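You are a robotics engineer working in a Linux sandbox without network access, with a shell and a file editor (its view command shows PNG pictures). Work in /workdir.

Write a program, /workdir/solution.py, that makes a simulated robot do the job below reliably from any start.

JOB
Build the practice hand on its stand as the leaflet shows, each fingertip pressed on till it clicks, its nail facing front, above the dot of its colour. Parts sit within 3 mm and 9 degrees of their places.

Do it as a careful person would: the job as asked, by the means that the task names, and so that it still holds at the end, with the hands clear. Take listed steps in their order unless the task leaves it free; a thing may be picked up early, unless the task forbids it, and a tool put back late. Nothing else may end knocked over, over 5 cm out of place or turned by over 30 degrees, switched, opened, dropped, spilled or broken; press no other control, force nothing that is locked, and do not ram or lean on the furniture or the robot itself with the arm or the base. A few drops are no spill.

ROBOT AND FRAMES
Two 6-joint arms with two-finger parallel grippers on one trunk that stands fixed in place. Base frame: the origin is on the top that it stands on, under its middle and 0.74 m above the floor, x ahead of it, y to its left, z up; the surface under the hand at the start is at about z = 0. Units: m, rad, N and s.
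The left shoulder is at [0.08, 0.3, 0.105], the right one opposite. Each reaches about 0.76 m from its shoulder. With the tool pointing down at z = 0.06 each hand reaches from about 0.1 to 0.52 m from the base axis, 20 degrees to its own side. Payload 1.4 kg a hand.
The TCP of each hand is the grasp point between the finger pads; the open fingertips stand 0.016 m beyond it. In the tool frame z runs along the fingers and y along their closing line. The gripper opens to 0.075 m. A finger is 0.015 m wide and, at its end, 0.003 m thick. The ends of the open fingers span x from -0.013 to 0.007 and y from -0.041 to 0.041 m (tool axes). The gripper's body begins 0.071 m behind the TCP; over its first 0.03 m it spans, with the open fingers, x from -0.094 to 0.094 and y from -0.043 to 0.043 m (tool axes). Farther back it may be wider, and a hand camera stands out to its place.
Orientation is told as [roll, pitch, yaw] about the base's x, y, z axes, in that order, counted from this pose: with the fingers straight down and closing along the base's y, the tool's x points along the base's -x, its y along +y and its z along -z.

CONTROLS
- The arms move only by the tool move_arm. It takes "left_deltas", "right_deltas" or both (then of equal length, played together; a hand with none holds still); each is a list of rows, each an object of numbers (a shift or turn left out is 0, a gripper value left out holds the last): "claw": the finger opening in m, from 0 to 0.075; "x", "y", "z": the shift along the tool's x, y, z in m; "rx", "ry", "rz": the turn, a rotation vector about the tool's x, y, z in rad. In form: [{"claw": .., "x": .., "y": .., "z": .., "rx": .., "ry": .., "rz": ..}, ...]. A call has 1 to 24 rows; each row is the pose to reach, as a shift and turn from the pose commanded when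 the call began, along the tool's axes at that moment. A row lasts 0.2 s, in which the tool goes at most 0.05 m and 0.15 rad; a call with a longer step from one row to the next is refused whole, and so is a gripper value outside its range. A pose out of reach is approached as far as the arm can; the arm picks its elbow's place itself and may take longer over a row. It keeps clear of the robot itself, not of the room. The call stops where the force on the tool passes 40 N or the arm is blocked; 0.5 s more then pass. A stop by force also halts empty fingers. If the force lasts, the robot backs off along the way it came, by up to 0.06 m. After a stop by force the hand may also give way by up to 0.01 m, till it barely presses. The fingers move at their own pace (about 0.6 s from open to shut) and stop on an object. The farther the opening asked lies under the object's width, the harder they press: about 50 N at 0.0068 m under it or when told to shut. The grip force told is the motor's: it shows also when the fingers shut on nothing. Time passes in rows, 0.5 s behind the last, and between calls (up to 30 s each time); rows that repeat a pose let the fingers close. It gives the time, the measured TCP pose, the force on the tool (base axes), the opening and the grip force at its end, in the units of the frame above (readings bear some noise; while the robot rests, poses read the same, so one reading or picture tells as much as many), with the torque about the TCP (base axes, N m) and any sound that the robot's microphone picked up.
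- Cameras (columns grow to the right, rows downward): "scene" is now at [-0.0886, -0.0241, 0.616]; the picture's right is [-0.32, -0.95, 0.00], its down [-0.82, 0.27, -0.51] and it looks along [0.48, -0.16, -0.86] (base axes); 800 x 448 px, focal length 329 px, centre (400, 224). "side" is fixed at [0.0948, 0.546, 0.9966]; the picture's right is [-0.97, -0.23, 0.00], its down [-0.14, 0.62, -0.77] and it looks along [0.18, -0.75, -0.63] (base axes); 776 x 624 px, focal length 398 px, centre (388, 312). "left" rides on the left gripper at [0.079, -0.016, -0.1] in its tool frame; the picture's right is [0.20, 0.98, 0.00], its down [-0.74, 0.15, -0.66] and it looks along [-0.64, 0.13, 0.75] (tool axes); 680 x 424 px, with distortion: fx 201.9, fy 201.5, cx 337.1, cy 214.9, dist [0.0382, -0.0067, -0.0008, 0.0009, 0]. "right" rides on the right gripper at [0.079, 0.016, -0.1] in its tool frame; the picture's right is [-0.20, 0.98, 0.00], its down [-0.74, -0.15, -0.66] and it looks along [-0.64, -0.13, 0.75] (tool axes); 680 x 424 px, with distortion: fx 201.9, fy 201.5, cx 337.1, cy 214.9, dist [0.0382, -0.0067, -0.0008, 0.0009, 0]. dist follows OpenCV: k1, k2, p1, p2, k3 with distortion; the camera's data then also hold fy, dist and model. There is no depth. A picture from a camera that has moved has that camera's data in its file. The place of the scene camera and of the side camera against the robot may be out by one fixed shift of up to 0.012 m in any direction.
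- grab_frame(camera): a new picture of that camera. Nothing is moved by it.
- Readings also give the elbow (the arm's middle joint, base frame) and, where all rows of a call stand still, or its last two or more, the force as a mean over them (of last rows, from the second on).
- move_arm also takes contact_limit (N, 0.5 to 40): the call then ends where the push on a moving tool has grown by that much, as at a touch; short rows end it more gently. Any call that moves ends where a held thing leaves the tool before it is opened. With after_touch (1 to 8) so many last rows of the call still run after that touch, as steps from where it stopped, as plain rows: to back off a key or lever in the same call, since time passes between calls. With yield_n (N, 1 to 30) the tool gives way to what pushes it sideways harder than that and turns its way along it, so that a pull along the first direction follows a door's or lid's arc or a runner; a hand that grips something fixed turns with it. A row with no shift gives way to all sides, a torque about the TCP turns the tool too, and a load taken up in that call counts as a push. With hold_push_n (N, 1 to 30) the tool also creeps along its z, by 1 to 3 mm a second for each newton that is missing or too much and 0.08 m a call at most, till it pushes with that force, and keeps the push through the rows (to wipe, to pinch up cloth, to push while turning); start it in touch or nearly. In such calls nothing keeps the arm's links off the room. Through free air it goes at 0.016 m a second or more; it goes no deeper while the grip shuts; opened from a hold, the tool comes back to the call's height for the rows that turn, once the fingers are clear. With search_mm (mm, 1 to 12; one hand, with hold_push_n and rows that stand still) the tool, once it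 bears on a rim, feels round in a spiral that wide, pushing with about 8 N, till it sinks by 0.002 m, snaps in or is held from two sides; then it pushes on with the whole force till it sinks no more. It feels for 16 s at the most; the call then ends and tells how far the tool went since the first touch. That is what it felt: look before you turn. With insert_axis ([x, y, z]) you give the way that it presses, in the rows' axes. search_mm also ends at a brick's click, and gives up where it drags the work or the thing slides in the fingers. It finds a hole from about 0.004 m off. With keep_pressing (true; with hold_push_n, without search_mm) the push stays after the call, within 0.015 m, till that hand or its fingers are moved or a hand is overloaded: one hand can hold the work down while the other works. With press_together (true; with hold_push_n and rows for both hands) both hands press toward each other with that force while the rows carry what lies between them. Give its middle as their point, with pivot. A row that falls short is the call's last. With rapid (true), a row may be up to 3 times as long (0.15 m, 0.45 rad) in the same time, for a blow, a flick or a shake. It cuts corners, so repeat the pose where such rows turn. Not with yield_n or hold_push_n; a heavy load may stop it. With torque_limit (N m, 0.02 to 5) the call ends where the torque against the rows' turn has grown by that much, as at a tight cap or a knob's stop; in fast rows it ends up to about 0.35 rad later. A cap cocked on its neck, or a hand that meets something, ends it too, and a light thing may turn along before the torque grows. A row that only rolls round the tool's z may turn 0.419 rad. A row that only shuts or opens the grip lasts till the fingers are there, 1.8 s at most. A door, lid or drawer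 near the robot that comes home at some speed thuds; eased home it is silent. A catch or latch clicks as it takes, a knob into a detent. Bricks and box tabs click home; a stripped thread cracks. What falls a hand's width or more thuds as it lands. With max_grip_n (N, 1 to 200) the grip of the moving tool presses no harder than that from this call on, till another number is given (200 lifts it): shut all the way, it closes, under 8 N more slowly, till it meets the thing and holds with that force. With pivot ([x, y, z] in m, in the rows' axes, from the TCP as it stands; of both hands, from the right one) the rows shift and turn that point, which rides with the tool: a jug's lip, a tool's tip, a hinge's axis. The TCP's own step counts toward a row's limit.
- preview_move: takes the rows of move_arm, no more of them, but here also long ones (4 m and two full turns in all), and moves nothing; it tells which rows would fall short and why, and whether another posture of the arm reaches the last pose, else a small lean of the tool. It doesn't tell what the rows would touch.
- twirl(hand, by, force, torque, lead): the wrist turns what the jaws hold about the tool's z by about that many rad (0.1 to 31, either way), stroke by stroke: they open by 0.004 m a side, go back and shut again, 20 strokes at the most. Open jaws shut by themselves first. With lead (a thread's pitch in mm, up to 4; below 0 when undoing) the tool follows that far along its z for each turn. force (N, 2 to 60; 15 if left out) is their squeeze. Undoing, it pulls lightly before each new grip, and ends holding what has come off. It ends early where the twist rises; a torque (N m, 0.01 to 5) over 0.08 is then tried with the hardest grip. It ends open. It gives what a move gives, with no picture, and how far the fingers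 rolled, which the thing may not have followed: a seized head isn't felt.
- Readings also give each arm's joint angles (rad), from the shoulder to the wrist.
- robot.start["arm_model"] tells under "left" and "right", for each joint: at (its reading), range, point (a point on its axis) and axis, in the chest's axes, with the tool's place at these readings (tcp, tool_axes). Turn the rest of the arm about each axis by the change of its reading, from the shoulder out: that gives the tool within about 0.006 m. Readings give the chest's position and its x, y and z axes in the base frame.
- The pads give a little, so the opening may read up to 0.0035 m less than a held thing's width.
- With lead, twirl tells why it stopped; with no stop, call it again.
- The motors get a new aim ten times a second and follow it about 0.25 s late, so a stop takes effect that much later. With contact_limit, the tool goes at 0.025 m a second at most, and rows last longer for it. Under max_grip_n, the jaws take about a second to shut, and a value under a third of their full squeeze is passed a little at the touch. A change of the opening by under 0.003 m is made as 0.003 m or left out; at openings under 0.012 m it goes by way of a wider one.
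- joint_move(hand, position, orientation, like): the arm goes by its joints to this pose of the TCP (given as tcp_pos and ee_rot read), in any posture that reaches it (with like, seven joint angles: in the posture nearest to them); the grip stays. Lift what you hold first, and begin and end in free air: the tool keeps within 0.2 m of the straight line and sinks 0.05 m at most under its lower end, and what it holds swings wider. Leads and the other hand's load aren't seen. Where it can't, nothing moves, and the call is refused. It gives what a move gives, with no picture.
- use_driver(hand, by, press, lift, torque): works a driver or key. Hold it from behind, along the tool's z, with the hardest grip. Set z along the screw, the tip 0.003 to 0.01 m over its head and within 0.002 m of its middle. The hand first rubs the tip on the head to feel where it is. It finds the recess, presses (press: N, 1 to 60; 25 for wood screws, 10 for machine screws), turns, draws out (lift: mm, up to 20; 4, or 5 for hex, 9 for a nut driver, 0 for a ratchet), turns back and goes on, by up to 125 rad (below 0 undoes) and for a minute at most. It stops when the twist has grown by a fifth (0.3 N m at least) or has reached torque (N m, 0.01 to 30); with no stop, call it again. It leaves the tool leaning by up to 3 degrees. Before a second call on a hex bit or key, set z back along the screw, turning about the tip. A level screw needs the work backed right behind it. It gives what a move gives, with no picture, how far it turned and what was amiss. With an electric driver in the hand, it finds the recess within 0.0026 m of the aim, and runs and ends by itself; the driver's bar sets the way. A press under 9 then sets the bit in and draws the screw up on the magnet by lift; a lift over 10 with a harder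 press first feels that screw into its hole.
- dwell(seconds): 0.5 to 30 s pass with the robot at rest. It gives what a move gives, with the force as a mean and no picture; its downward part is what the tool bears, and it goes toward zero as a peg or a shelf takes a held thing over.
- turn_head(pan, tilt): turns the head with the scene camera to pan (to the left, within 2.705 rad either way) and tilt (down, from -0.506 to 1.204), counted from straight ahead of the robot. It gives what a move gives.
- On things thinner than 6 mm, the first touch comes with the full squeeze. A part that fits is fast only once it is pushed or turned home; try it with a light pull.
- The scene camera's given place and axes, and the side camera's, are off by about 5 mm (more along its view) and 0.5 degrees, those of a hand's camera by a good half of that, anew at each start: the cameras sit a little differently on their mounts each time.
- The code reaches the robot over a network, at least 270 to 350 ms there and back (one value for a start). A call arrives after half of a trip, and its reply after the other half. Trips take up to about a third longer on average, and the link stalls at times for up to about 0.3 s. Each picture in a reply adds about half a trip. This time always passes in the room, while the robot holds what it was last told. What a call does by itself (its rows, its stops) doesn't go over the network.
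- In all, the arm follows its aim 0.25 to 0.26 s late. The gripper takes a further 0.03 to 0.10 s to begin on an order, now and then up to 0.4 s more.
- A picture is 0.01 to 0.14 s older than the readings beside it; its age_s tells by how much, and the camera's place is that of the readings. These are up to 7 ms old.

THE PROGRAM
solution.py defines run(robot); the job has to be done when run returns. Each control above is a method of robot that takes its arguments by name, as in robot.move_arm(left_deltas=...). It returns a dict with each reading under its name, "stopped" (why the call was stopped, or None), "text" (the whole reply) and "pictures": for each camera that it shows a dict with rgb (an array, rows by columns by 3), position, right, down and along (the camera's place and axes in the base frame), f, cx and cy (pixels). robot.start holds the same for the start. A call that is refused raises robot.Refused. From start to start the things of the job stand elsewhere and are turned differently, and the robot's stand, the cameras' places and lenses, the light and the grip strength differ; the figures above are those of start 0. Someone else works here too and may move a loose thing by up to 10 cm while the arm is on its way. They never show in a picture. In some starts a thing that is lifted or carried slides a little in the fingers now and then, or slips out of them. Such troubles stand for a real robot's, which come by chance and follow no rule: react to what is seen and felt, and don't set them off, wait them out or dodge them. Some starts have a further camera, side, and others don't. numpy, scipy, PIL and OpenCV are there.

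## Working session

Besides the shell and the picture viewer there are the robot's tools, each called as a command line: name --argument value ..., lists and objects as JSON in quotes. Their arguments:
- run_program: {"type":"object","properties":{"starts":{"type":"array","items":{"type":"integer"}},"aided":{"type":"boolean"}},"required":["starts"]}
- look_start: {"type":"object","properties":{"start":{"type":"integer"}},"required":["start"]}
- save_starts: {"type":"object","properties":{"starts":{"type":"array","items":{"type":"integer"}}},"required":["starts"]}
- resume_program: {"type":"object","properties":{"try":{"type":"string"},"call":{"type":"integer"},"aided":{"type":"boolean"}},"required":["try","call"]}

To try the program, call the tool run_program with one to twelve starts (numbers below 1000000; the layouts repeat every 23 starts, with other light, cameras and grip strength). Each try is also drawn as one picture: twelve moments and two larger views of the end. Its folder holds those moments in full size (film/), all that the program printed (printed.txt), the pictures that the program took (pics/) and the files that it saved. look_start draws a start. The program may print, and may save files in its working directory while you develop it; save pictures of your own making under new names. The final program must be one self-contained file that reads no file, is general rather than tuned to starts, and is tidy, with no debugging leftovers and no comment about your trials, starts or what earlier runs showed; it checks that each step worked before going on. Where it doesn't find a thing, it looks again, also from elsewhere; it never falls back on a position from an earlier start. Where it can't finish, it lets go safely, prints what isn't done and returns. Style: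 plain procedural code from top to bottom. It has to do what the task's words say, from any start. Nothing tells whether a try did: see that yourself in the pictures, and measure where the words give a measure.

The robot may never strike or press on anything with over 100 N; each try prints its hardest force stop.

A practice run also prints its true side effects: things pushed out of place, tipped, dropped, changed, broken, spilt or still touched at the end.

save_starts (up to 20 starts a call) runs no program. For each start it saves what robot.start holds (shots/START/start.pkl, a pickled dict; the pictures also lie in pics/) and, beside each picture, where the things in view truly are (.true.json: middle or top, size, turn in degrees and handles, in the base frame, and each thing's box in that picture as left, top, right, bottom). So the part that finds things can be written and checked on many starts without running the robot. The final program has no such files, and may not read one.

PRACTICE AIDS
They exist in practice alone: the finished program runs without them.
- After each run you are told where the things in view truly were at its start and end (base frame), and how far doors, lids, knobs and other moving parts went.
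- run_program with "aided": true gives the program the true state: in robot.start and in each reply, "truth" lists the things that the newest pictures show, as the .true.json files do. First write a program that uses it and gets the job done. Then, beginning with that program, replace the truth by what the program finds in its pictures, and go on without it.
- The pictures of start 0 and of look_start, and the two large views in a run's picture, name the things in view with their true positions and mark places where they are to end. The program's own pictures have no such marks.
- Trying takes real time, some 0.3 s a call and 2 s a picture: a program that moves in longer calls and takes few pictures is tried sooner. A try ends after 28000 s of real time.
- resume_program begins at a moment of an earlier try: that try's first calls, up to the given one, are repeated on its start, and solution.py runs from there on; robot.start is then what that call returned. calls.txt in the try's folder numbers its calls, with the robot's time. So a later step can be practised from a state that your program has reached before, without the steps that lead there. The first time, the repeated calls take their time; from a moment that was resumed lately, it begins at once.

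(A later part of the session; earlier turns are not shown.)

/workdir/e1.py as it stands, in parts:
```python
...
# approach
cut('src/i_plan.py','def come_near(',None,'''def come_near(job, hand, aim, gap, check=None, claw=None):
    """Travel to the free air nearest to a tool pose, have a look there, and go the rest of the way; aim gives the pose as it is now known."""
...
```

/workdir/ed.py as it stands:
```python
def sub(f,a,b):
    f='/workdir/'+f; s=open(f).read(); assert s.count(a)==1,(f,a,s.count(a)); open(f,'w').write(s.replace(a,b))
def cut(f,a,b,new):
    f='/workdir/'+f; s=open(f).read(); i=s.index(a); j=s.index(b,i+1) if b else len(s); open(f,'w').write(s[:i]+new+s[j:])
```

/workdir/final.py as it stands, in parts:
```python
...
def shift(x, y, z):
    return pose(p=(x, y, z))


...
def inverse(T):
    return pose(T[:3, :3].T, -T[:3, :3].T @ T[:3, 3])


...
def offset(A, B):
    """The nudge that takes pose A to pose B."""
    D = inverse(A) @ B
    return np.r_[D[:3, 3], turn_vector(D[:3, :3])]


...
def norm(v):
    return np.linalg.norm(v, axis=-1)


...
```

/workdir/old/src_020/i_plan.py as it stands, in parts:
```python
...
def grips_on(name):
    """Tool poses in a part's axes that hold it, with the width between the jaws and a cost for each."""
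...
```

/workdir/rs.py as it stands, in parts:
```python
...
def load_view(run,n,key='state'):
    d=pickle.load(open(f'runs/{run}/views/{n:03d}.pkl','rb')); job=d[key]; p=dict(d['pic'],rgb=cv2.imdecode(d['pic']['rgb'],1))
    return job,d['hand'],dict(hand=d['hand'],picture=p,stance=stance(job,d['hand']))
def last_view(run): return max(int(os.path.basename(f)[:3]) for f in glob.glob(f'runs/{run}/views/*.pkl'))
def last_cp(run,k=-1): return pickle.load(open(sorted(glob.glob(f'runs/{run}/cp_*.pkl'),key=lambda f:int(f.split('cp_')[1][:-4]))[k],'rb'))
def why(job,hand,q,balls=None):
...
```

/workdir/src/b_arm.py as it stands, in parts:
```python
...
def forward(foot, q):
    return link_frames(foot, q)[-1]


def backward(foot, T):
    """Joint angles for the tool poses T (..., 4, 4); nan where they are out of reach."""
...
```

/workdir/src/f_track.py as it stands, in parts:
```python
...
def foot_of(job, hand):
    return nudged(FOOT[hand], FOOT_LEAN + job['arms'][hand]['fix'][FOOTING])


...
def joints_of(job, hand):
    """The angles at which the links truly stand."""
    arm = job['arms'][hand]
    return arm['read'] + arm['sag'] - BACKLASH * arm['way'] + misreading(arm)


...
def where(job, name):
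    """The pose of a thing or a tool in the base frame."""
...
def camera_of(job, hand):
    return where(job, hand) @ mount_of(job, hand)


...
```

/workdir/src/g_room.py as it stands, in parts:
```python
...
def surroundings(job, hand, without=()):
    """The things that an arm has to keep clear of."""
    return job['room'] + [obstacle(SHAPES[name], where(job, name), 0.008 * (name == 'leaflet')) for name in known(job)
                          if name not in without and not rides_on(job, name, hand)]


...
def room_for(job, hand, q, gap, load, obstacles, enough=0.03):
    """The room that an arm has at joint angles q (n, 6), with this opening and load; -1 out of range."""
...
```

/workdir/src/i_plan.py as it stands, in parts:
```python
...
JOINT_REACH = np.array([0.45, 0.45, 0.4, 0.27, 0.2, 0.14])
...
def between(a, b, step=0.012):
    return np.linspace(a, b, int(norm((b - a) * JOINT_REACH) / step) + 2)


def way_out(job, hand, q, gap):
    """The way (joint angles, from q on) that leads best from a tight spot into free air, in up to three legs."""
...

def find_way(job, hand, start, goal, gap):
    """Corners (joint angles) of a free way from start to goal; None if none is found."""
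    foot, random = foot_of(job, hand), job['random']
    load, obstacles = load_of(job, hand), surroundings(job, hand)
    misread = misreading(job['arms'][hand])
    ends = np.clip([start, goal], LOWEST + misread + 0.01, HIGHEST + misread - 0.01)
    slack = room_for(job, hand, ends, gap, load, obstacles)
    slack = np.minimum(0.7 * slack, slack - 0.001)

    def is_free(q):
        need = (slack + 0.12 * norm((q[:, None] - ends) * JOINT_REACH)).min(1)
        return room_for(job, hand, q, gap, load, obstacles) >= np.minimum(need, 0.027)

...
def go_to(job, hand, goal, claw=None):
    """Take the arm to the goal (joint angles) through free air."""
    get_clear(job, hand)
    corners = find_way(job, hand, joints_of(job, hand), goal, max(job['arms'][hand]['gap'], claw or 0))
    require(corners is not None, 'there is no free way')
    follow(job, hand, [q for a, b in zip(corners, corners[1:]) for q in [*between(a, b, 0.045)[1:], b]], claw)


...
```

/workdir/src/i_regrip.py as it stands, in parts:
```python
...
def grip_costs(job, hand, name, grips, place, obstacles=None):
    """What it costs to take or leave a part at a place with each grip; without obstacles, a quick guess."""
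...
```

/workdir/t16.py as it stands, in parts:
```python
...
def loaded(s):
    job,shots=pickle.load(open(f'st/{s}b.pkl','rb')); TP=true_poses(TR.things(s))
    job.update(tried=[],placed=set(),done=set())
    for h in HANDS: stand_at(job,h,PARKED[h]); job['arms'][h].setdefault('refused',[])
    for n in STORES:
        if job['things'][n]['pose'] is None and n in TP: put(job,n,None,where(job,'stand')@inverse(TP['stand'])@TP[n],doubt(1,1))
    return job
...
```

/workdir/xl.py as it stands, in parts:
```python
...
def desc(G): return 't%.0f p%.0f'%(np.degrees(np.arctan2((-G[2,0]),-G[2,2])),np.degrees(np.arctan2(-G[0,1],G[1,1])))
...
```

View /workdir/runs/045_start36/film.png

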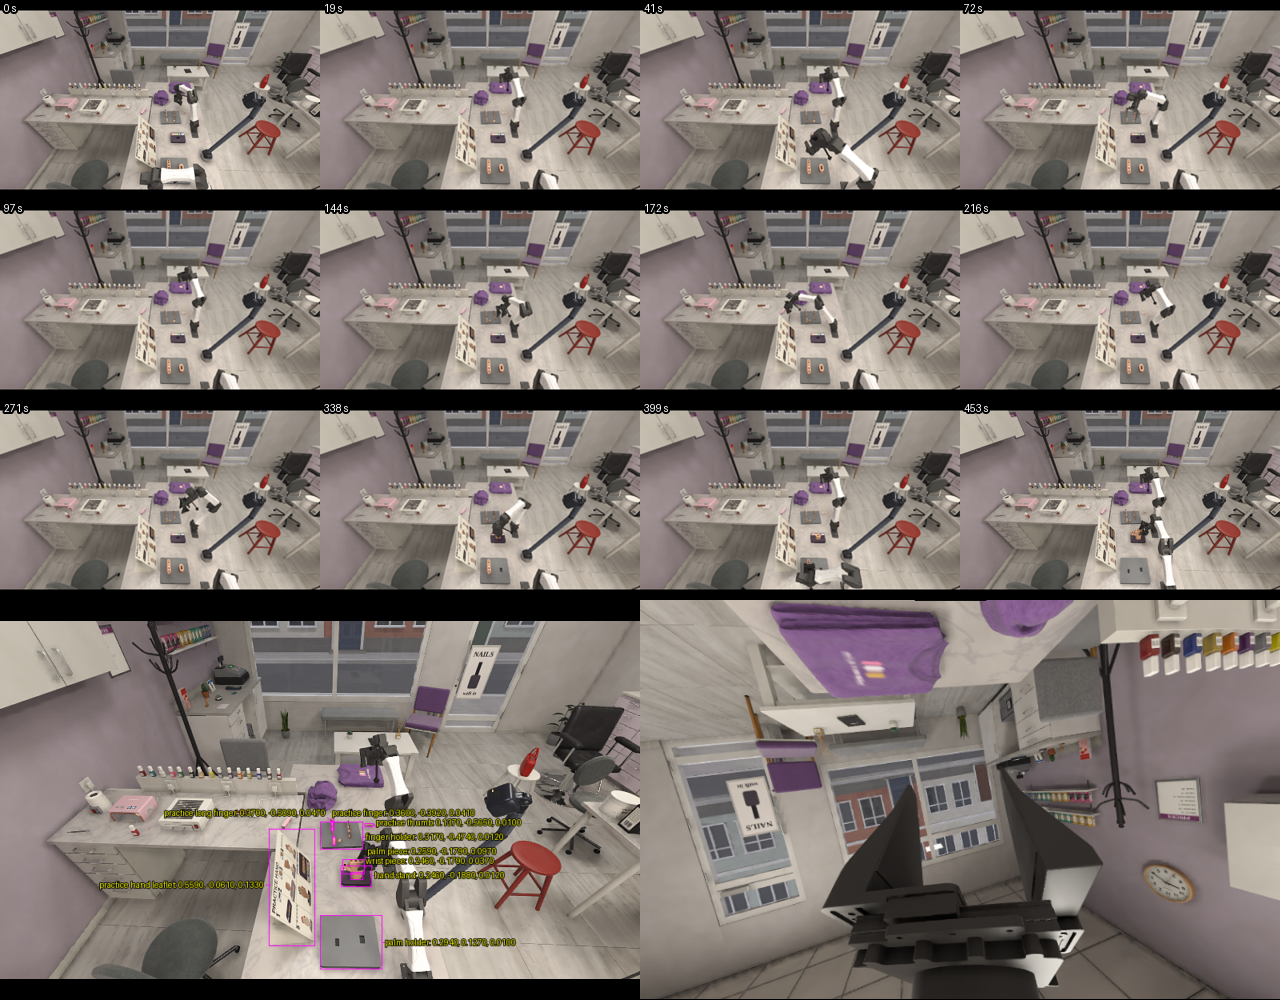

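```bash
cd /workdir; export OMP_NUM_THREADS=1 OPENBLAS_NUM_THREADS=1; cat > e4.py <<'E'
from ed import *
sub('src/i_plan.py','''def find_way(job, hand, start, goal, gap):
    """Corners (joint angles) of a free way from start to goal; None if none is found."""''','''def find_way(job, hand, start, goal, gap, wanted):
    """Corners (joint angles) of a way from start to goal that has the wanted room except near its ends; None if none is found."""''')
sub('src/i_plan.py','''        need = (slack + 0.12 * norm((q[:, None] - ends) * JOINT_REACH)).min(1)
        return room_for(job, hand, q, gap, load, obstacles) >= np.minimum(need, 0.027)''','''        need = (slack + 160 * wanted ** 2 * norm((q[:, None] - ends) * JOINT_REACH)).min(1)
        return room_for(job, hand, q, gap, load, obstacles) >= np.minimum(need, wanted)''')
sub('src/i_plan.py','''    corners = find_way(job, hand, joints_of(job, hand), goal, max(job['arms'][hand]['gap'], claw or 0))
''','''    gap = max(job['arms'][hand]['gap'], claw or 0)
    corners = next(filter(None, (find_way(job, hand, joints_of(job, hand), goal, gap, wanted) for wanted in (0.027, 0.018, 0.012, 0.007))), None)
''')
E
python3 e4.py; cat > t48.py <<'E'
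exec(open('/workdir/rs.py').read())
job,more=last_cp('045_start36'); h='left'; q=joints_of(job,h)
ch=way_out(job,h,q,job['arms'][h]['gap'])
for w in (.027,.018,.018,.012,.012,.007):
    t0=time.time(); c=find_way(job,h,ch[-1],PARKED[h],job['arms'][h]['gap'],w); print(w,c and len(c),'%.1f'%(time.time()-t0), c and [why(job,h,x)[0] for a,b in zip(c,c[1:]) for x in between(a,b,.06)][:14])
job,more=last_cp('045_start22',-1); name='teal tip'; T=where(job,name); print(T.round(3))
j2=loaded(22); print(where(j2,name).round(3))
for jb in (job,j2):
  grips=grips_on(name); place=dict(on=None,seat=where(jb,name),socket=False,final=False,cost=0)
  for h in HANDS:
    a=grip_costs(jb,h,name,grips,place); b=grip_costs(jb,h,name,grips,place,surroundings(jb,h,[name])); print(h,np.isfinite(a).sum(),np.isfinite(b).sum(),sorted({desc(grips['tool'][k]) for k in np.flatnonzero(np.isfinite(b))})[:20])
    if not np.isfinite(b).any():
        R=[(why(jb,h,backward(foot_of(jb,h),where(jb,name)@grips['tool'][k]),grips['width'][k]+.006),desc(grips['tool'][k])) for k in np.flatnonzero(np.isfinite(a))[::3]]
        for r in sorted(R,key=lambda r:-min([v for k,v in r[0][2].items() if name not in k]))[:4]: print('   ',r)
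E
python3 t48.py
```

```text
0.027 None 4.7 None
0.018 None 4.7 None
0.018 4 3.9 [np.float64(9.0), np.float64(11.1), np.float64(11.1), np.float64(10.2), np.float64(26.3), np.float64(30.0), np.float64(30.0), np.float64(30.0), np.float64(30.0), np.float64(30.0), np.float64(30.0), np.float64(30.0), np.float64(30.0), np.float64(30.0)]
0.012 3 0.4 [np.float64(9.0), np.float64(9.9), np.float64(20.9), np.float64(30.0), np.float64(30.0), np.float64(30.0), np.float64(30.0), np.float64(30.0), np.float64(30.0), np.float64(30.0), np.float64(30.0), np.float64(30.0), np.float64(30.0), np.float64(30.0)]
0.012 4 0.3 [np.float64(9.0), np.float64(10.1), np.float64(10.1), np.float64(11.1), np.float64(30.0), np.float64(30.0), np.float64(30.0), np.float64(30.0), np.float64(30.0), np.float64(30.0), np.float64(30.0), np.float64(30.0), np.float64(30.0), np.float64(30.0)]
0.007 4 1.8 [np.float64(9.0), np.float64(17.5), np.float64(17.5), np.float64(20.4), np.float64(28.8), np.float64(30.0), np.float64(30.0), np.float64(30.0), np.float64(30.0), np.float64(30.0), np.float64(30.0), np.float64(30.0), np.float64(30.0), np.float64(30.0)]
[[ 0.824 -0.196  0.532  0.135]
 [ 0.564  0.189 -0.804  0.026]
 [ 0.057  0.962  0.266  0.023]
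 [ 0.     0.     0.     1.   ]]
[[ 0.874  0.     0.485  0.136]
 [ 0.485 -0.03  -0.874  0.029]
 [ 0.015  1.    -0.026  0.025]
 [ 0.     0.     0.     1.   ]]
left 182 7 ['t100 p-105', 't55 p-105', 't60 p-105', 't70 p-105', 't70 p-120', 't80 p-105', 't90 p-105']
right 371 3 ['t-60 p75', 't-70 p75', 't-80 p75']
left 153 1 ['t90 p-105']
right 210 1 ['t-90 p75']
```

View /workdir/runs/045_start66/film.png

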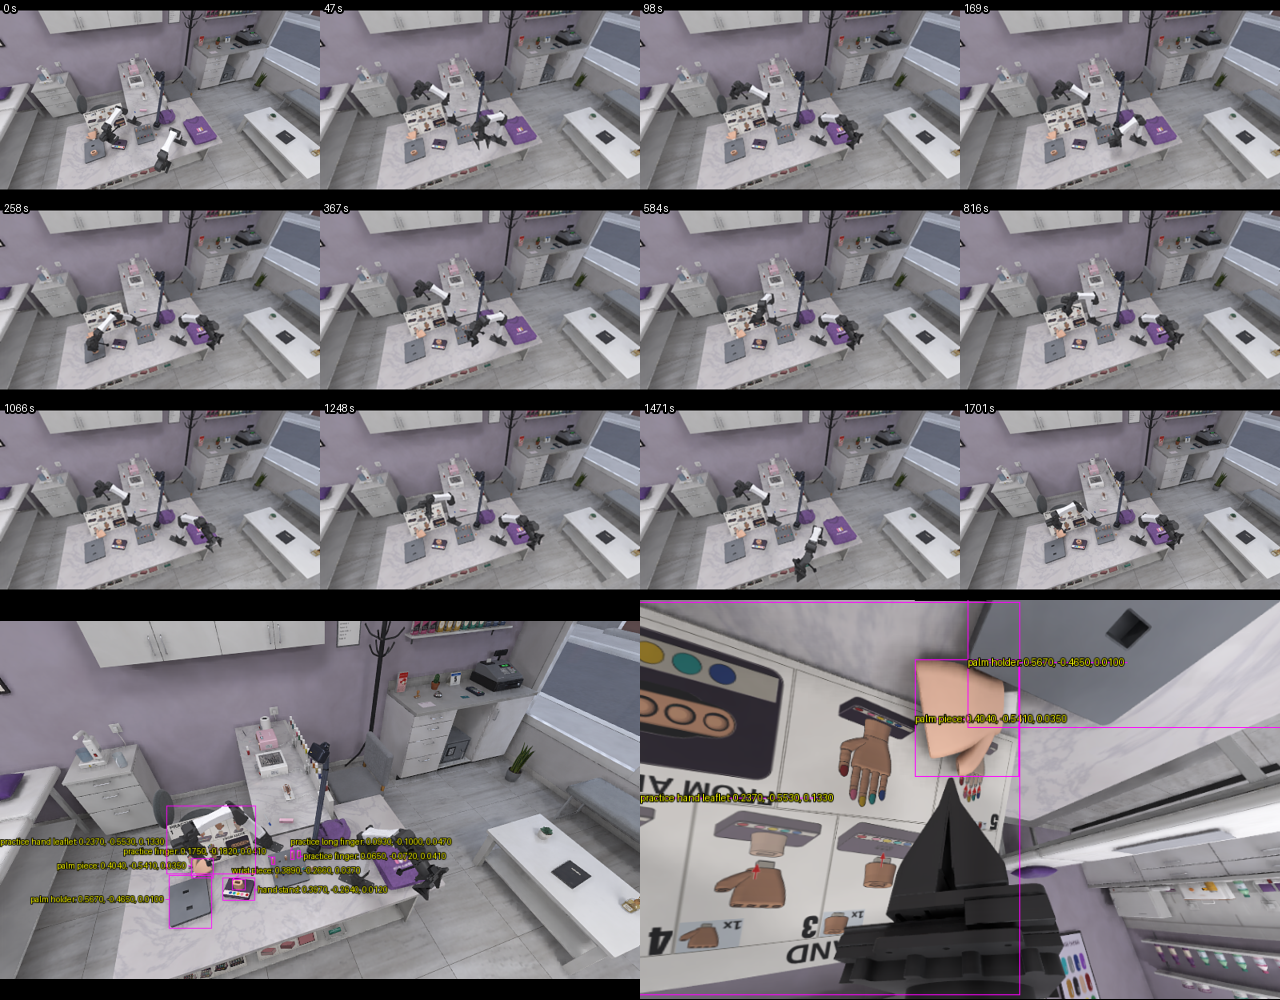

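```bash
cd /workdir; export OMP_NUM_THREADS=1 OPENBLAS_NUM_THREADS=1; grep -n "PLAN palm R t-50" -A12 runs/045_start66/log.txt | sed 's/leae.*pal /pal /' | cut -c1-150; sed -n '108,117p' runs/045_start66/calls.txt | cut -c1-120; grep -n "PLAN palm R t-" -A16 runs/044_start20/log.txt | sed 's/leae.*pal /pal /' | cut -c1-150 | head -24; cat t28.py
```

```text
26:PLAN palm R t-50 p100 Nup > R t15 p-0 SEAT 19.0 cpu 40 call 98
27-  look 11 <lambda>? sta 86 palh 83 wri 84 pal 68 
28-  look 12 grasp? sta 89 palh 83 wri 87 pal 66 
29-    trim 1 -0.5 0.5 -0.8 0.7 -3.1 -2.4
30-  look 13 grasp palh 83 wri 80 pal 59 
31-    trim 0 0.2 -0.0 -1.3 2.6 1.2 -0.9
32-  look 14 grasp palh 86 wri 78 pal 60 | 0.6 0.1 0.1 1.8 -6.0 -7.8 ERR 0.1 -0.2 1.0 tilt 48/48 yaw -1
33-   grasped F -0 0 -0 gap 56.4 of 55.0
34-  look 15 lift? sta 88 palh 87 wri 86 pal 62 | 0.1 -0.2 0.0 -0.8 -0.7 -0.7 ERR 0.3 -0.1 0.5 tilt 48/48 yaw -1
35-   ! call 115 move_arm stopped in row 19 (right hand): the held thing left the tool; the commanded pose is now the measured one ['heard: thud', 'st
36-TROUBLE RuntimeError('the move was stopped (stopped in row 19 (right hand): the held thing left the tool; the commanded pose is now the measured on
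37-CHECK missing ['palm'] cpu 43 call 149
38-CHECK missing ['palm'] cpu 46 call 155
108 312.1 s move_arm
109 313.9 s move_arm
110 314.2 s grab_frame
111 318.5 s move_arm
112 318.9 s grab_frame
113 321.2 s move_arm
114 326.9 s move_arm
115 332.1 s move_arm
116 333.2 s joint_move
117 335.2 s move_arm
30:PLAN palm R t-55 p100 wlie > R t-80 p90 wlie > L t70 p180 SEAT 21.4 cpu 43 call 105
31-  look 13 grasp? sta 92 palh 86 wri 85 pal 68 
32-  look 14 grasp? palh 92 wri 85 pal 56 
33-    trim 0 -0.2 -0.4 -0.3 6.2 2.4 -5.1
34-  look 15 grasp palh 80 wri 80 pal 54 
35-    trim 1 -0.7 -0.3 -1.5 -3.3 -14.8 2.0
36-  look 16 grasp palh 91 wri 85 pal 55 | 0.9 -0.2 0.9 2.8 -5.4 -5.4 ERR -0.3 0.1 1.4 tilt 48/48 yaw -0
37-   grasped F 3 -1 1 gap 54.7 of 55.0
38-  look 17 lift? palh 94 wri 83 pal 64 | 0.1 -0.1 0.1 1.0 -0.4 0.3 ERR 0.0 0.4 0.4 tilt 48/48 yaw -0
39-  look 18 carry_over? palh 90 wri 90 pal 67 | -0.0 -0.0 0.1 2.9 0.8 0.3 ERR -1.1 -0.7 0.4 tilt 91/91 yaw -1
40-  look 19 carry_over? palh 90 wri 94 pal 67 | -0.0 -0.0 0.0 0.3 0.2 -0.0 ERR -1.0 -0.7 0.3 tilt 91/91 yaw -1
41-  look 20 land palh 94 wri 74 pal 66 | -0.0 -0.0 0.0 0.5 0.1 0.2 ERR 0.6 -0.2 0.3 tilt 90/91 yaw -0
42-    trim 2 1.3 -0.4 -0.1 10.5 -4.4 -3.0
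43-  look 21 land palh 91 wri 86 pal 60 | -0.0 0.0 0.0 1.0 0.2 0.1 ERR -0.6 -0.3 -0.2 tilt 92/92 yaw -0
44-    trim 0 1.3 -0.6 1.0 6.1 -4.8 -2.5
45-   land 0.0 0.0 : 1.1 -0.7 0.2 6.5 -3.7 -2.7 F -2 1 -0 gap 54.7
46-  look 22 let_go? sta 84 palh 88 wri 91 pal 72 
--
48:PLAN palm R t-80 p90 wlie > L t60 p180 SEAT 9.0 cpu 46 call 133
49-  look 23 grasp? sta 94 palh 90 pal 72 
50-  look 24 grasp? sta 90 palh 84 pal 68 
51-    trim 1 0.7 0.4 -1.9 1.3 4.1 -5.8
52-  look 25 grasp sta 94 palh 84 pal 59 
53-    trim 2 0.3 0.1 -1.1 -2.0 3.9 -1.4
exec(open('/workdir/rs.py').read())
run=sys.argv[1]; name=sys.argv[2]; ims=[]; R=int(os.environ.get('R',45))
for n in sys.argv[3:]:
    job,h,sh=load_view(run,int(n)); v=view_of(job,sh); placed=scene_in_camera(job,h); order=known(job); L={}
    for nm in order:
        l=trace(v,placed,order.index(nm),1.2)
        if l: l['weight']=nearest_steps(l,np.zeros(len(l['uv'])),1.2)[1]; L[nm]=l
    c=pixels(v,carry(inverse(v['camera'])@where(job,name),SHAPES[name]['centre']))
    ims.append(draw(v,L,225/R,(c[0]-R,c[1]-R,2*R,2*R),n))
tile(ims,min(3,len(ims)),'v/a.png')
```

```bash
cd /workdir; export OMP_NUM_THREADS=1 OPENBLAS_NUM_THREADS=1; R=130 python3 t28.py 045_start66 palm 11 13 15; cat > t48.py <<'E'
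exec(open('/workdir/rs.py').read())
job,more=pickle.load(open('runs/045_start66/cp_98.pkl','rb')); h,name,grip,place=more['move']; print(where(job,name).round(2)); print(place['seat'].round(2)); print(grip['tool'].round(3))
job,h,sh=load_view('045_start66',15)
T=shift(0,0,.012)@place['seat']@inverse(job['things'][name]['pose']); gap=job['arms'][h]['gap']
c0=way_out(job,h,joints_of(job,h),gap); c1=way_out(job,h,backward(foot_of(job,h),T),gap); print(len(c0),len(c1))
cs=find_way(job,h,c0[-1],c1[-1],gap,.027)
path=list(c0[::3])+[q for a,b in zip(cs,cs[1:]) for q in between(a,b,.045)[1:]]
for q in path:
    P=forward(foot_of(job,h),q)@job['things'][name]['pose']; print(q.round(2),P[:3,3].round(3),'up in part',P[2,:3].round(2),why(job,h,q)[2])
job,_=last_cp('045_start66',-1); print(where(job,name).round(3))
E
python3 t48.py 2>&1 | cut -c1-200
```

```text
[[ 0.77  0.43 -0.48  0.49]
 [-0.64  0.51 -0.57 -0.56]
 [-0.    0.75  0.67  0.02]
 [ 0.    0.    0.    1.  ]]
[[ 1.    0.02  0.    0.47]
 [-0.02  1.    0.   -0.48]
 [ 0.    0.    1.    0.04]
 [ 0.    0.    0.    1.  ]]
[[ 0.112 -0.985  0.133 -0.002]
 [-0.633 -0.174 -0.754  0.013]
 [ 0.766  0.    -0.643  0.004]
 [ 0.     0.     0.     1.   ]]
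4 4
[-0.44  0.87  0.88  1.3   0.07 -1.44] [ 0.483 -0.564  0.049] up in part [-0.02  0.74  0.67] {'robot': 181.1, 'leaflet/grip': 11.3, 'leaflet/link': 29.0, 'palm holder/grip': 14.1}
[-0.44  0.87  0.8   1.38  0.07 -1.43] [ 0.481 -0.562  0.07 ] up in part [-0.02  0.74  0.67] {'robot': 174.6, 'leaflet/grip': 21.8, 'leaflet/link': 29.2}
[-0.44  0.78  0.84  1.39  0.06 -1.35] [ 0.472 -0.556  0.099] up in part [0.02 0.76 0.65] {'robot': 175.2}
[-0.44  0.69  0.88  1.39  0.06 -1.26] [ 0.461 -0.549  0.126] up in part [0.06 0.78 0.62] {'robot': 175.7}
[-0.44  0.61  0.92  1.39  0.05 -1.18] [ 0.448 -0.541  0.152] up in part [0.1  0.81 0.58] {'robot': 176.3}
[-0.44  0.52  0.95  1.4   0.05 -1.09] [ 0.435 -0.532  0.176] up in part [0.12 0.83 0.54] {'robot': 169.1}
[-0.44  0.43  0.99  1.4   0.05 -1.01] [ 0.42  -0.522  0.199] up in part [0.14 0.86 0.5 ] {'robot': 160.3}
[-0.44  0.34  1.03  1.41  0.04 -0.92] [ 0.404 -0.511  0.22 ] up in part [0.15 0.88 0.45] {'robot': 151.4}
[-0.44  0.26  1.07  1.41  0.04 -0.84] [ 0.388 -0.5    0.238] up in part [0.16 0.91 0.39] {'robot': 142.2}
[-0.44  0.17  1.11  1.41  0.04 -0.75] [ 0.371 -0.488  0.255] up in part [0.16 0.93 0.33] {'robot': 133.1}
[-0.44  0.08  1.15  1.42  0.03 -0.67] [ 0.353 -0.476  0.27 ] up in part [0.15 0.95 0.27] {'robot': 124.1}
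[-0.44 -0.01  1.19  1.42  0.03 -0.58] [ 0.336 -0.463  0.284] up in part [0.13 0.97 0.21] {'robot': 115.6}
[-0.44 -0.09  1.23  1.42  0.03 -0.5 ] [ 0.318 -0.45   0.295] up in part [0.1  0.98 0.15] {'robot': 107.8}
[-0.44 -0.18  1.27  1.43  0.02 -0.41] [ 0.3   -0.437  0.304] up in part [0.07 0.99 0.09] {'robot': 100.9}
[-0.44 -0.27  1.31  1.43  0.02 -0.33] [ 0.282 -0.423  0.312] up in part [0.03 1.   0.04] {'robot': 95.2}
[-0.44 -0.35  1.34  1.44  0.01 -0.24] [ 0.265 -0.41   0.318] up in part [-0.02  1.   -0.02] {'robot': 90.8}
[-0.44 -0.44  1.38  1.44  0.01 -0.16] [ 0.248 -0.397  0.322] up in part [-0.08  0.99 -0.07] {'robot': 87.9}
[-0.44 -0.53  1.42  1.44  0.01 -0.07] [ 0.231 -0.383  0.325] up in part [-0.13  0.98 -0.12] {'robot': 86.6}
[-0.41 -0.46  1.45  1.39  0.06 -0.19] [ 0.25  -0.403  0.313] up in part [-0.01  1.   -0.07] {'robot': 90.1}
[-0.38 -0.39  1.48  1.33  0.12 -0.31] [ 0.269 -0.421  0.3  ] up in part [ 0.1   0.99 -0.  ] {'robot': 97.1}
[-0.35 -0.33  1.51  1.28  0.18 -0.43] [ 0.288 -0.437  0.287] up in part [0.21 0.98 0.08] {'robot': 107.0}
[-0.32 -0.26  1.54  1.23  0.23 -0.54] [ 0.307 -0.451  0.273] up in part [0.3  0.94 0.16] {'robot': 118.9}
[-0.29 -0.19  1.57  1.17  0.29 -0.66] [ 0.326 -0.463  0.257] up in part [0.38 0.89 0.26] {'robot': 132.2}
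[-0.26 -0.13  1.6   1.12  0.35 -0.78] [ 0.344 -0.472  0.242] up in part [0.44 0.82 0.36] {'robot': 146.1}
[-0.24 -0.06  1.62  1.06  0.4  -0.9 ] [ 0.362 -0.48   0.225] up in part [0.48 0.75 0.47] {'robot': 160.0}
[-0.21  0.01  1.65  1.01  0.46 -1.01] [ 0.379 -0.485  0.208] up in part [0.49 0.66 0.57] {'robot': 173.5}
[-0.18  0.08  1.68  0.96  0.52 -1.13] [ 0.396 -0.488  0.19 ] up in part [0.49 0.56 0.67] {'robot': 186.2}
[-0.15  0.14  1.71  0.9   0.57 -1.25] [ 0.411 -0.489  0.172] up in part [0.46 0.46 0.76] {'robot': 197.8}
[-0.12  0.21  1.74  0.85  0.63 -1.37] [ 0.425 -0.488  0.153] up in part [0.41 0.36 0.84] {'robot': 208.4}
[-0.09  0.28  1.77  0.79  0.69 -1.49] [ 0.438 -0.485  0.133] up in part [0.33 0.26 0.91] {'robot': 212.9}
[-0.06  0.34  1.8   0.74  0.74 -1.6 ] [ 0.45  -0.481  0.113] up in part [0.24 0.17 0.96] {'robot': 214.2}
[-0.03  0.41  1.82  0.69  0.8  -1.72] [ 0.46  -0.475  0.092] up in part [0.12 0.08 0.99] {'robot': 215.2}
[-0.    0.48  1.85  0.63  0.86 -1.84] [ 0.468 -0.467  0.071] up in part [ 0. -0.  1.] {'robot': 216.1, 'stand/grip': 23.7, 'wrist/grip': 25.7}
[[-0.175  0.313 -0.933  0.446]
 [-0.815  0.486  0.315 -0.537]
 [ 0.552  0.816  0.171  0.022]
 [ 0.     0.     0.     1.   ]]
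```

View /workdir/v/a.png

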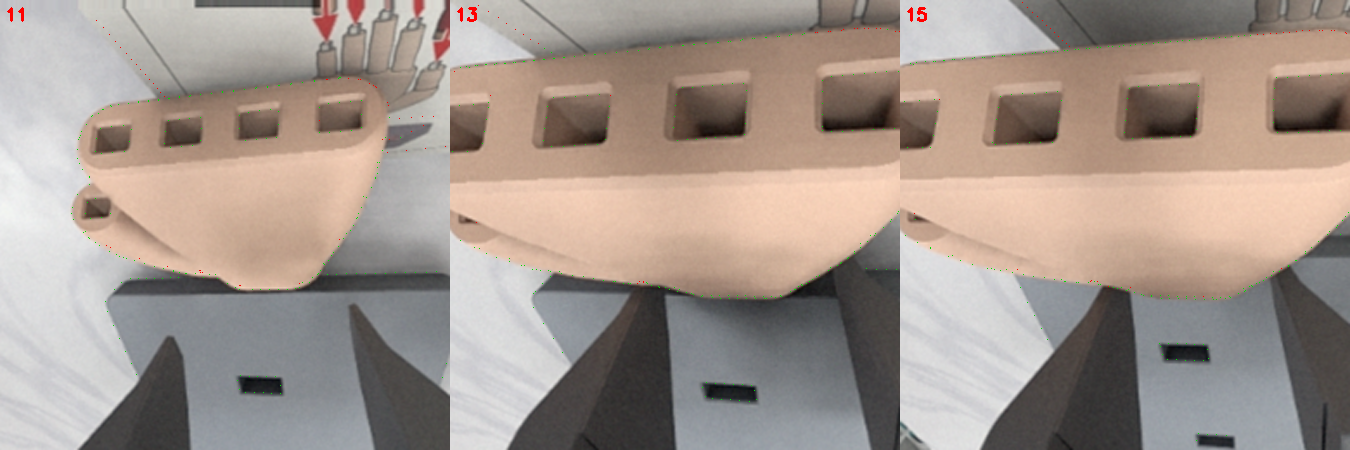

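```bash
cd /workdir; export OMP_NUM_THREADS=1 OPENBLAS_NUM_THREADS=1; cat > t48.py <<'E'
exec(open('/workdir/rs.py').read())
name='teal tip'; last=None
for n in range(1,last_view('045_start22')+1):
    job,h,sh=load_view('045_start22',n); T=where(job,name); at=job['things'][name]['at']
    if last is None or norm(offset(last,T)[3:])>.03 :
        print(n,h,T[:3,3].round(3),T[2,:3].round(2),(np.sqrt(np.diag(job['cov'][at,at]))*1e3).round(1),'dist %.2f'%norm(camera_of(job,h)[:3,3]-T[:3,3])); last=T
for f in sorted(glob.glob('runs/045_start22/cp_*.pkl'),key=lambda f:int(f.split('cp_')[1][:-4]))[1:]:
    job,_=pickle.load(open(f,'rb')); print(f[-7:-4],where(job,name)[2,:3].round(2),end='; ')
E
python3 t48.py 2>&1 | cut -c1-600;  grep -n "PLAN blue" -A24 runs/045_start37/log.txt | sed 's/leae.*blut /blut /' | cut -c1-150 | head -24; head -12 runs/045_start36/log.txt | cut -c1-150
```

```text
1 right [0.135 0.028 0.025] [-0.03  1.   -0.02] [ 2.   2.   2.  52.4 52.4 52.4] dist 0.50
21 right [0.135 0.029 0.026] [-0.03  1.    0.07] [ 1.3  1.   1.8 44.6 35.1 51.8] dist 0.35
22 right [0.136 0.029 0.026] [-0.03  0.99  0.12] [ 1.3  0.8  1.7 37.5 28.5 51.3] dist 0.34
31 right [0.135 0.03  0.024] [-0.03  0.99  0.15] [ 1.3  0.4  1.1 26.6 22.1 49.5] dist 0.29
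32 right [0.135 0.031 0.024] [-0.02  0.98  0.18] [ 1.3  0.4  1.1 21.  20.5 48.2] dist 0.28
33 right [0.135 0.031 0.024] [-0.02  0.98  0.21] [ 1.3  0.3  1.  16.8 18.6 46.7] dist 0.26
41 right [0.135 0.031 0.023] [-0.02  0.97  0.23] [ 1.3  0.3  1.  12.4 15.  44. ] dist 0.36
63 right [0.135 0.031 0.023] [-0.04  0.97  0.25] [ 1.3  0.2  0.9  8.   9.  35.4] dist 0.24
105 right [0.135 0.03  0.024] [-0.01  0.97  0.24] [ 1.2  0.2  0.7  5.5  5.3 22.1] dist 0.08
_61 [-0.03  1.   -0.02]; _96 [-0.03  1.   -0.02]; 130 [-0.03  1.   -0.02]; 165 [-0.03  0.99  0.12]; 197 [-0.02  0.97  0.23]; 225 [-0.02  0.97  0.24]; 256 [-0.04  0.97  0.24]; 285 [-0.05  0.97  0.25]; 321 [-0.04  0.97  0.25]; 362 [-0.04  0.97  0.25]; 387 [-0.03  0.97  0.25]; 434 [-0.01  0.97  0.24]; 475 [-0.01  0.97  0.24]; 514 [-0.02  0.97  0.22]; 553 [-0.01  0.98  0.22]; 592 [-0.    0.97  0.24]; 630 [0.01 0.97 0.24]; 669 [0.03 0.97 0.25]; 709 [0.04 0.96 0.27]; 747 [0.06 0.96 0.27]; 
207:PLAN blue tip R t-25 p-0 SEAT 5.1 cpu 89 call 464
208-  look 92 <lambda>? finr 84 pint 52 yelw 56 teat 69 blut 38 
209-  look 93 grasp? finr 85 pint 44 yelw 55 blut 42 
210-    trim 0 -0.1 0.6 -0.8 7.0 1.9 7.7
211-  look 94 grasp finr 84 yelw 52 blut 31 
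212-    trim 0 0.0 0.5 0.1 -0.7 1.2 -0.2
213-  look 95 grasp finr 84 yelw 48 blut 33 | 0.4 0.7 0.1 3.7 -3.4 1.5 ERR 0.3 -0.7 0.9 tilt 1/1 yaw -2
214-   grasped F 0 1 0 gap 14.2 of 14.5
215-  look 96 lift? finr 83 yelw 46 blut 39 | -0.0 0.1 0.1 -5.5 2.0 4.1 ERR -0.0 -0.5 -0.0 tilt 1/2 yaw -2
216-  look 97 check? sta 82 finr 78 palh 94 pint 62 yelw 64 teat 62 blut 19 | 0.0 -0.0 0.0 -2.0 0.1 0.2 ERR -0.1 -0.5 -0.7 tilt 0/2 yaw -3
217-  look 98 check? sta 81 finr 78 palh 93 pint 62 yelw 62 teat 68 blut 21 | -0.0 0.0 0.0 -1.3 -0.3 0.7 ERR -0.1 -0.4 -0.7 tilt 0/3 yaw -2
218-   search blue tip False
219-   search blue tip True
220-  look 99 check? sta 82 finr 79 palh 94 pint 59 yelw 59 teat 66 blut 34 | -0.2 0.0 1.2 3.6 -12.5 -0.8 ERR -8.3 -0.3 7.8 tilt 15/3 yaw -3
221-   search blue tip False
222-TROUBLE RuntimeError('there is no room for the gripper as it now holds the blue tip') work:107>build:83>move_part:82>move_part:64>bring:201>insert
223-  look 100 lift? sta 78 finr 78 palh 95 pal 64 lite 39 pint 60 yelw 59 teat 68 blut 3 | 0.0 0.0 0.0 -0.0 0.0 0.0 ERR -7.9 -1.4 8.5 tilt 14/2 yaw -
224-   search blue tip True
225-  look 101 lift? sta 79 finr 78 palh 95 pal 62 lite 39 pint 60 yelw 59 teat 70 blut 29 | 0.0 0.6 0.3 -2.0 9.0 -7.8 ERR -3.4 -0.4 10.2 tilt 14/2 ya
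226-   search blue tip False
227-  look 102 let_go? finr 82 pint 48 yelw 54 blut 54 
228-RESULT blue tip fup False 258.3 -19.2 13.0 13.9 -4.8 2376.6 cpu 97 call 497
229-CHECK missing ['blue tip'] cpu 100 call 531
230-CHECK missing [] cpu 104 call 537
CHECK missing ['thumb', 'yellow tip'] cpu 15 call 36
IDENT None [ 0.28  -0.401  0.027] 4  cpu 21 call 47
IDENT None [ 0.674 -0.439  0.017] 4  cpu 26 call 58
IDENT thumb [ 0.145 -0.559  0.043] 4 tilt 89 cpu 32 call 72
PLAN wrist R t20 p180 SEAT 0.5 cpu 39 call 78
  look 1 <lambda>? leae 34 palh 71 wri 86 pal 67 
  look 2 grasp? leae 22 palh 64 wri 85 pal 70 
    trim 2 0.3 -1.2 -0.5 -16.9 -10.7 5.3
  look 3 grasp palh 79 wri 91 pal 70 
    trim 3 0.4 0.8 1.4 -21.0 -8.5 8.4
  look 4 grasp palh 74 wri 78 pal 65 | 0.3 0.3 0.0 8.2 -4.3 1.2 ERR 0.9 0.2 0.1 tilt 1/0 yaw 1
   grasped F -1 -1 -0 gap 38.0 of 37.5
```

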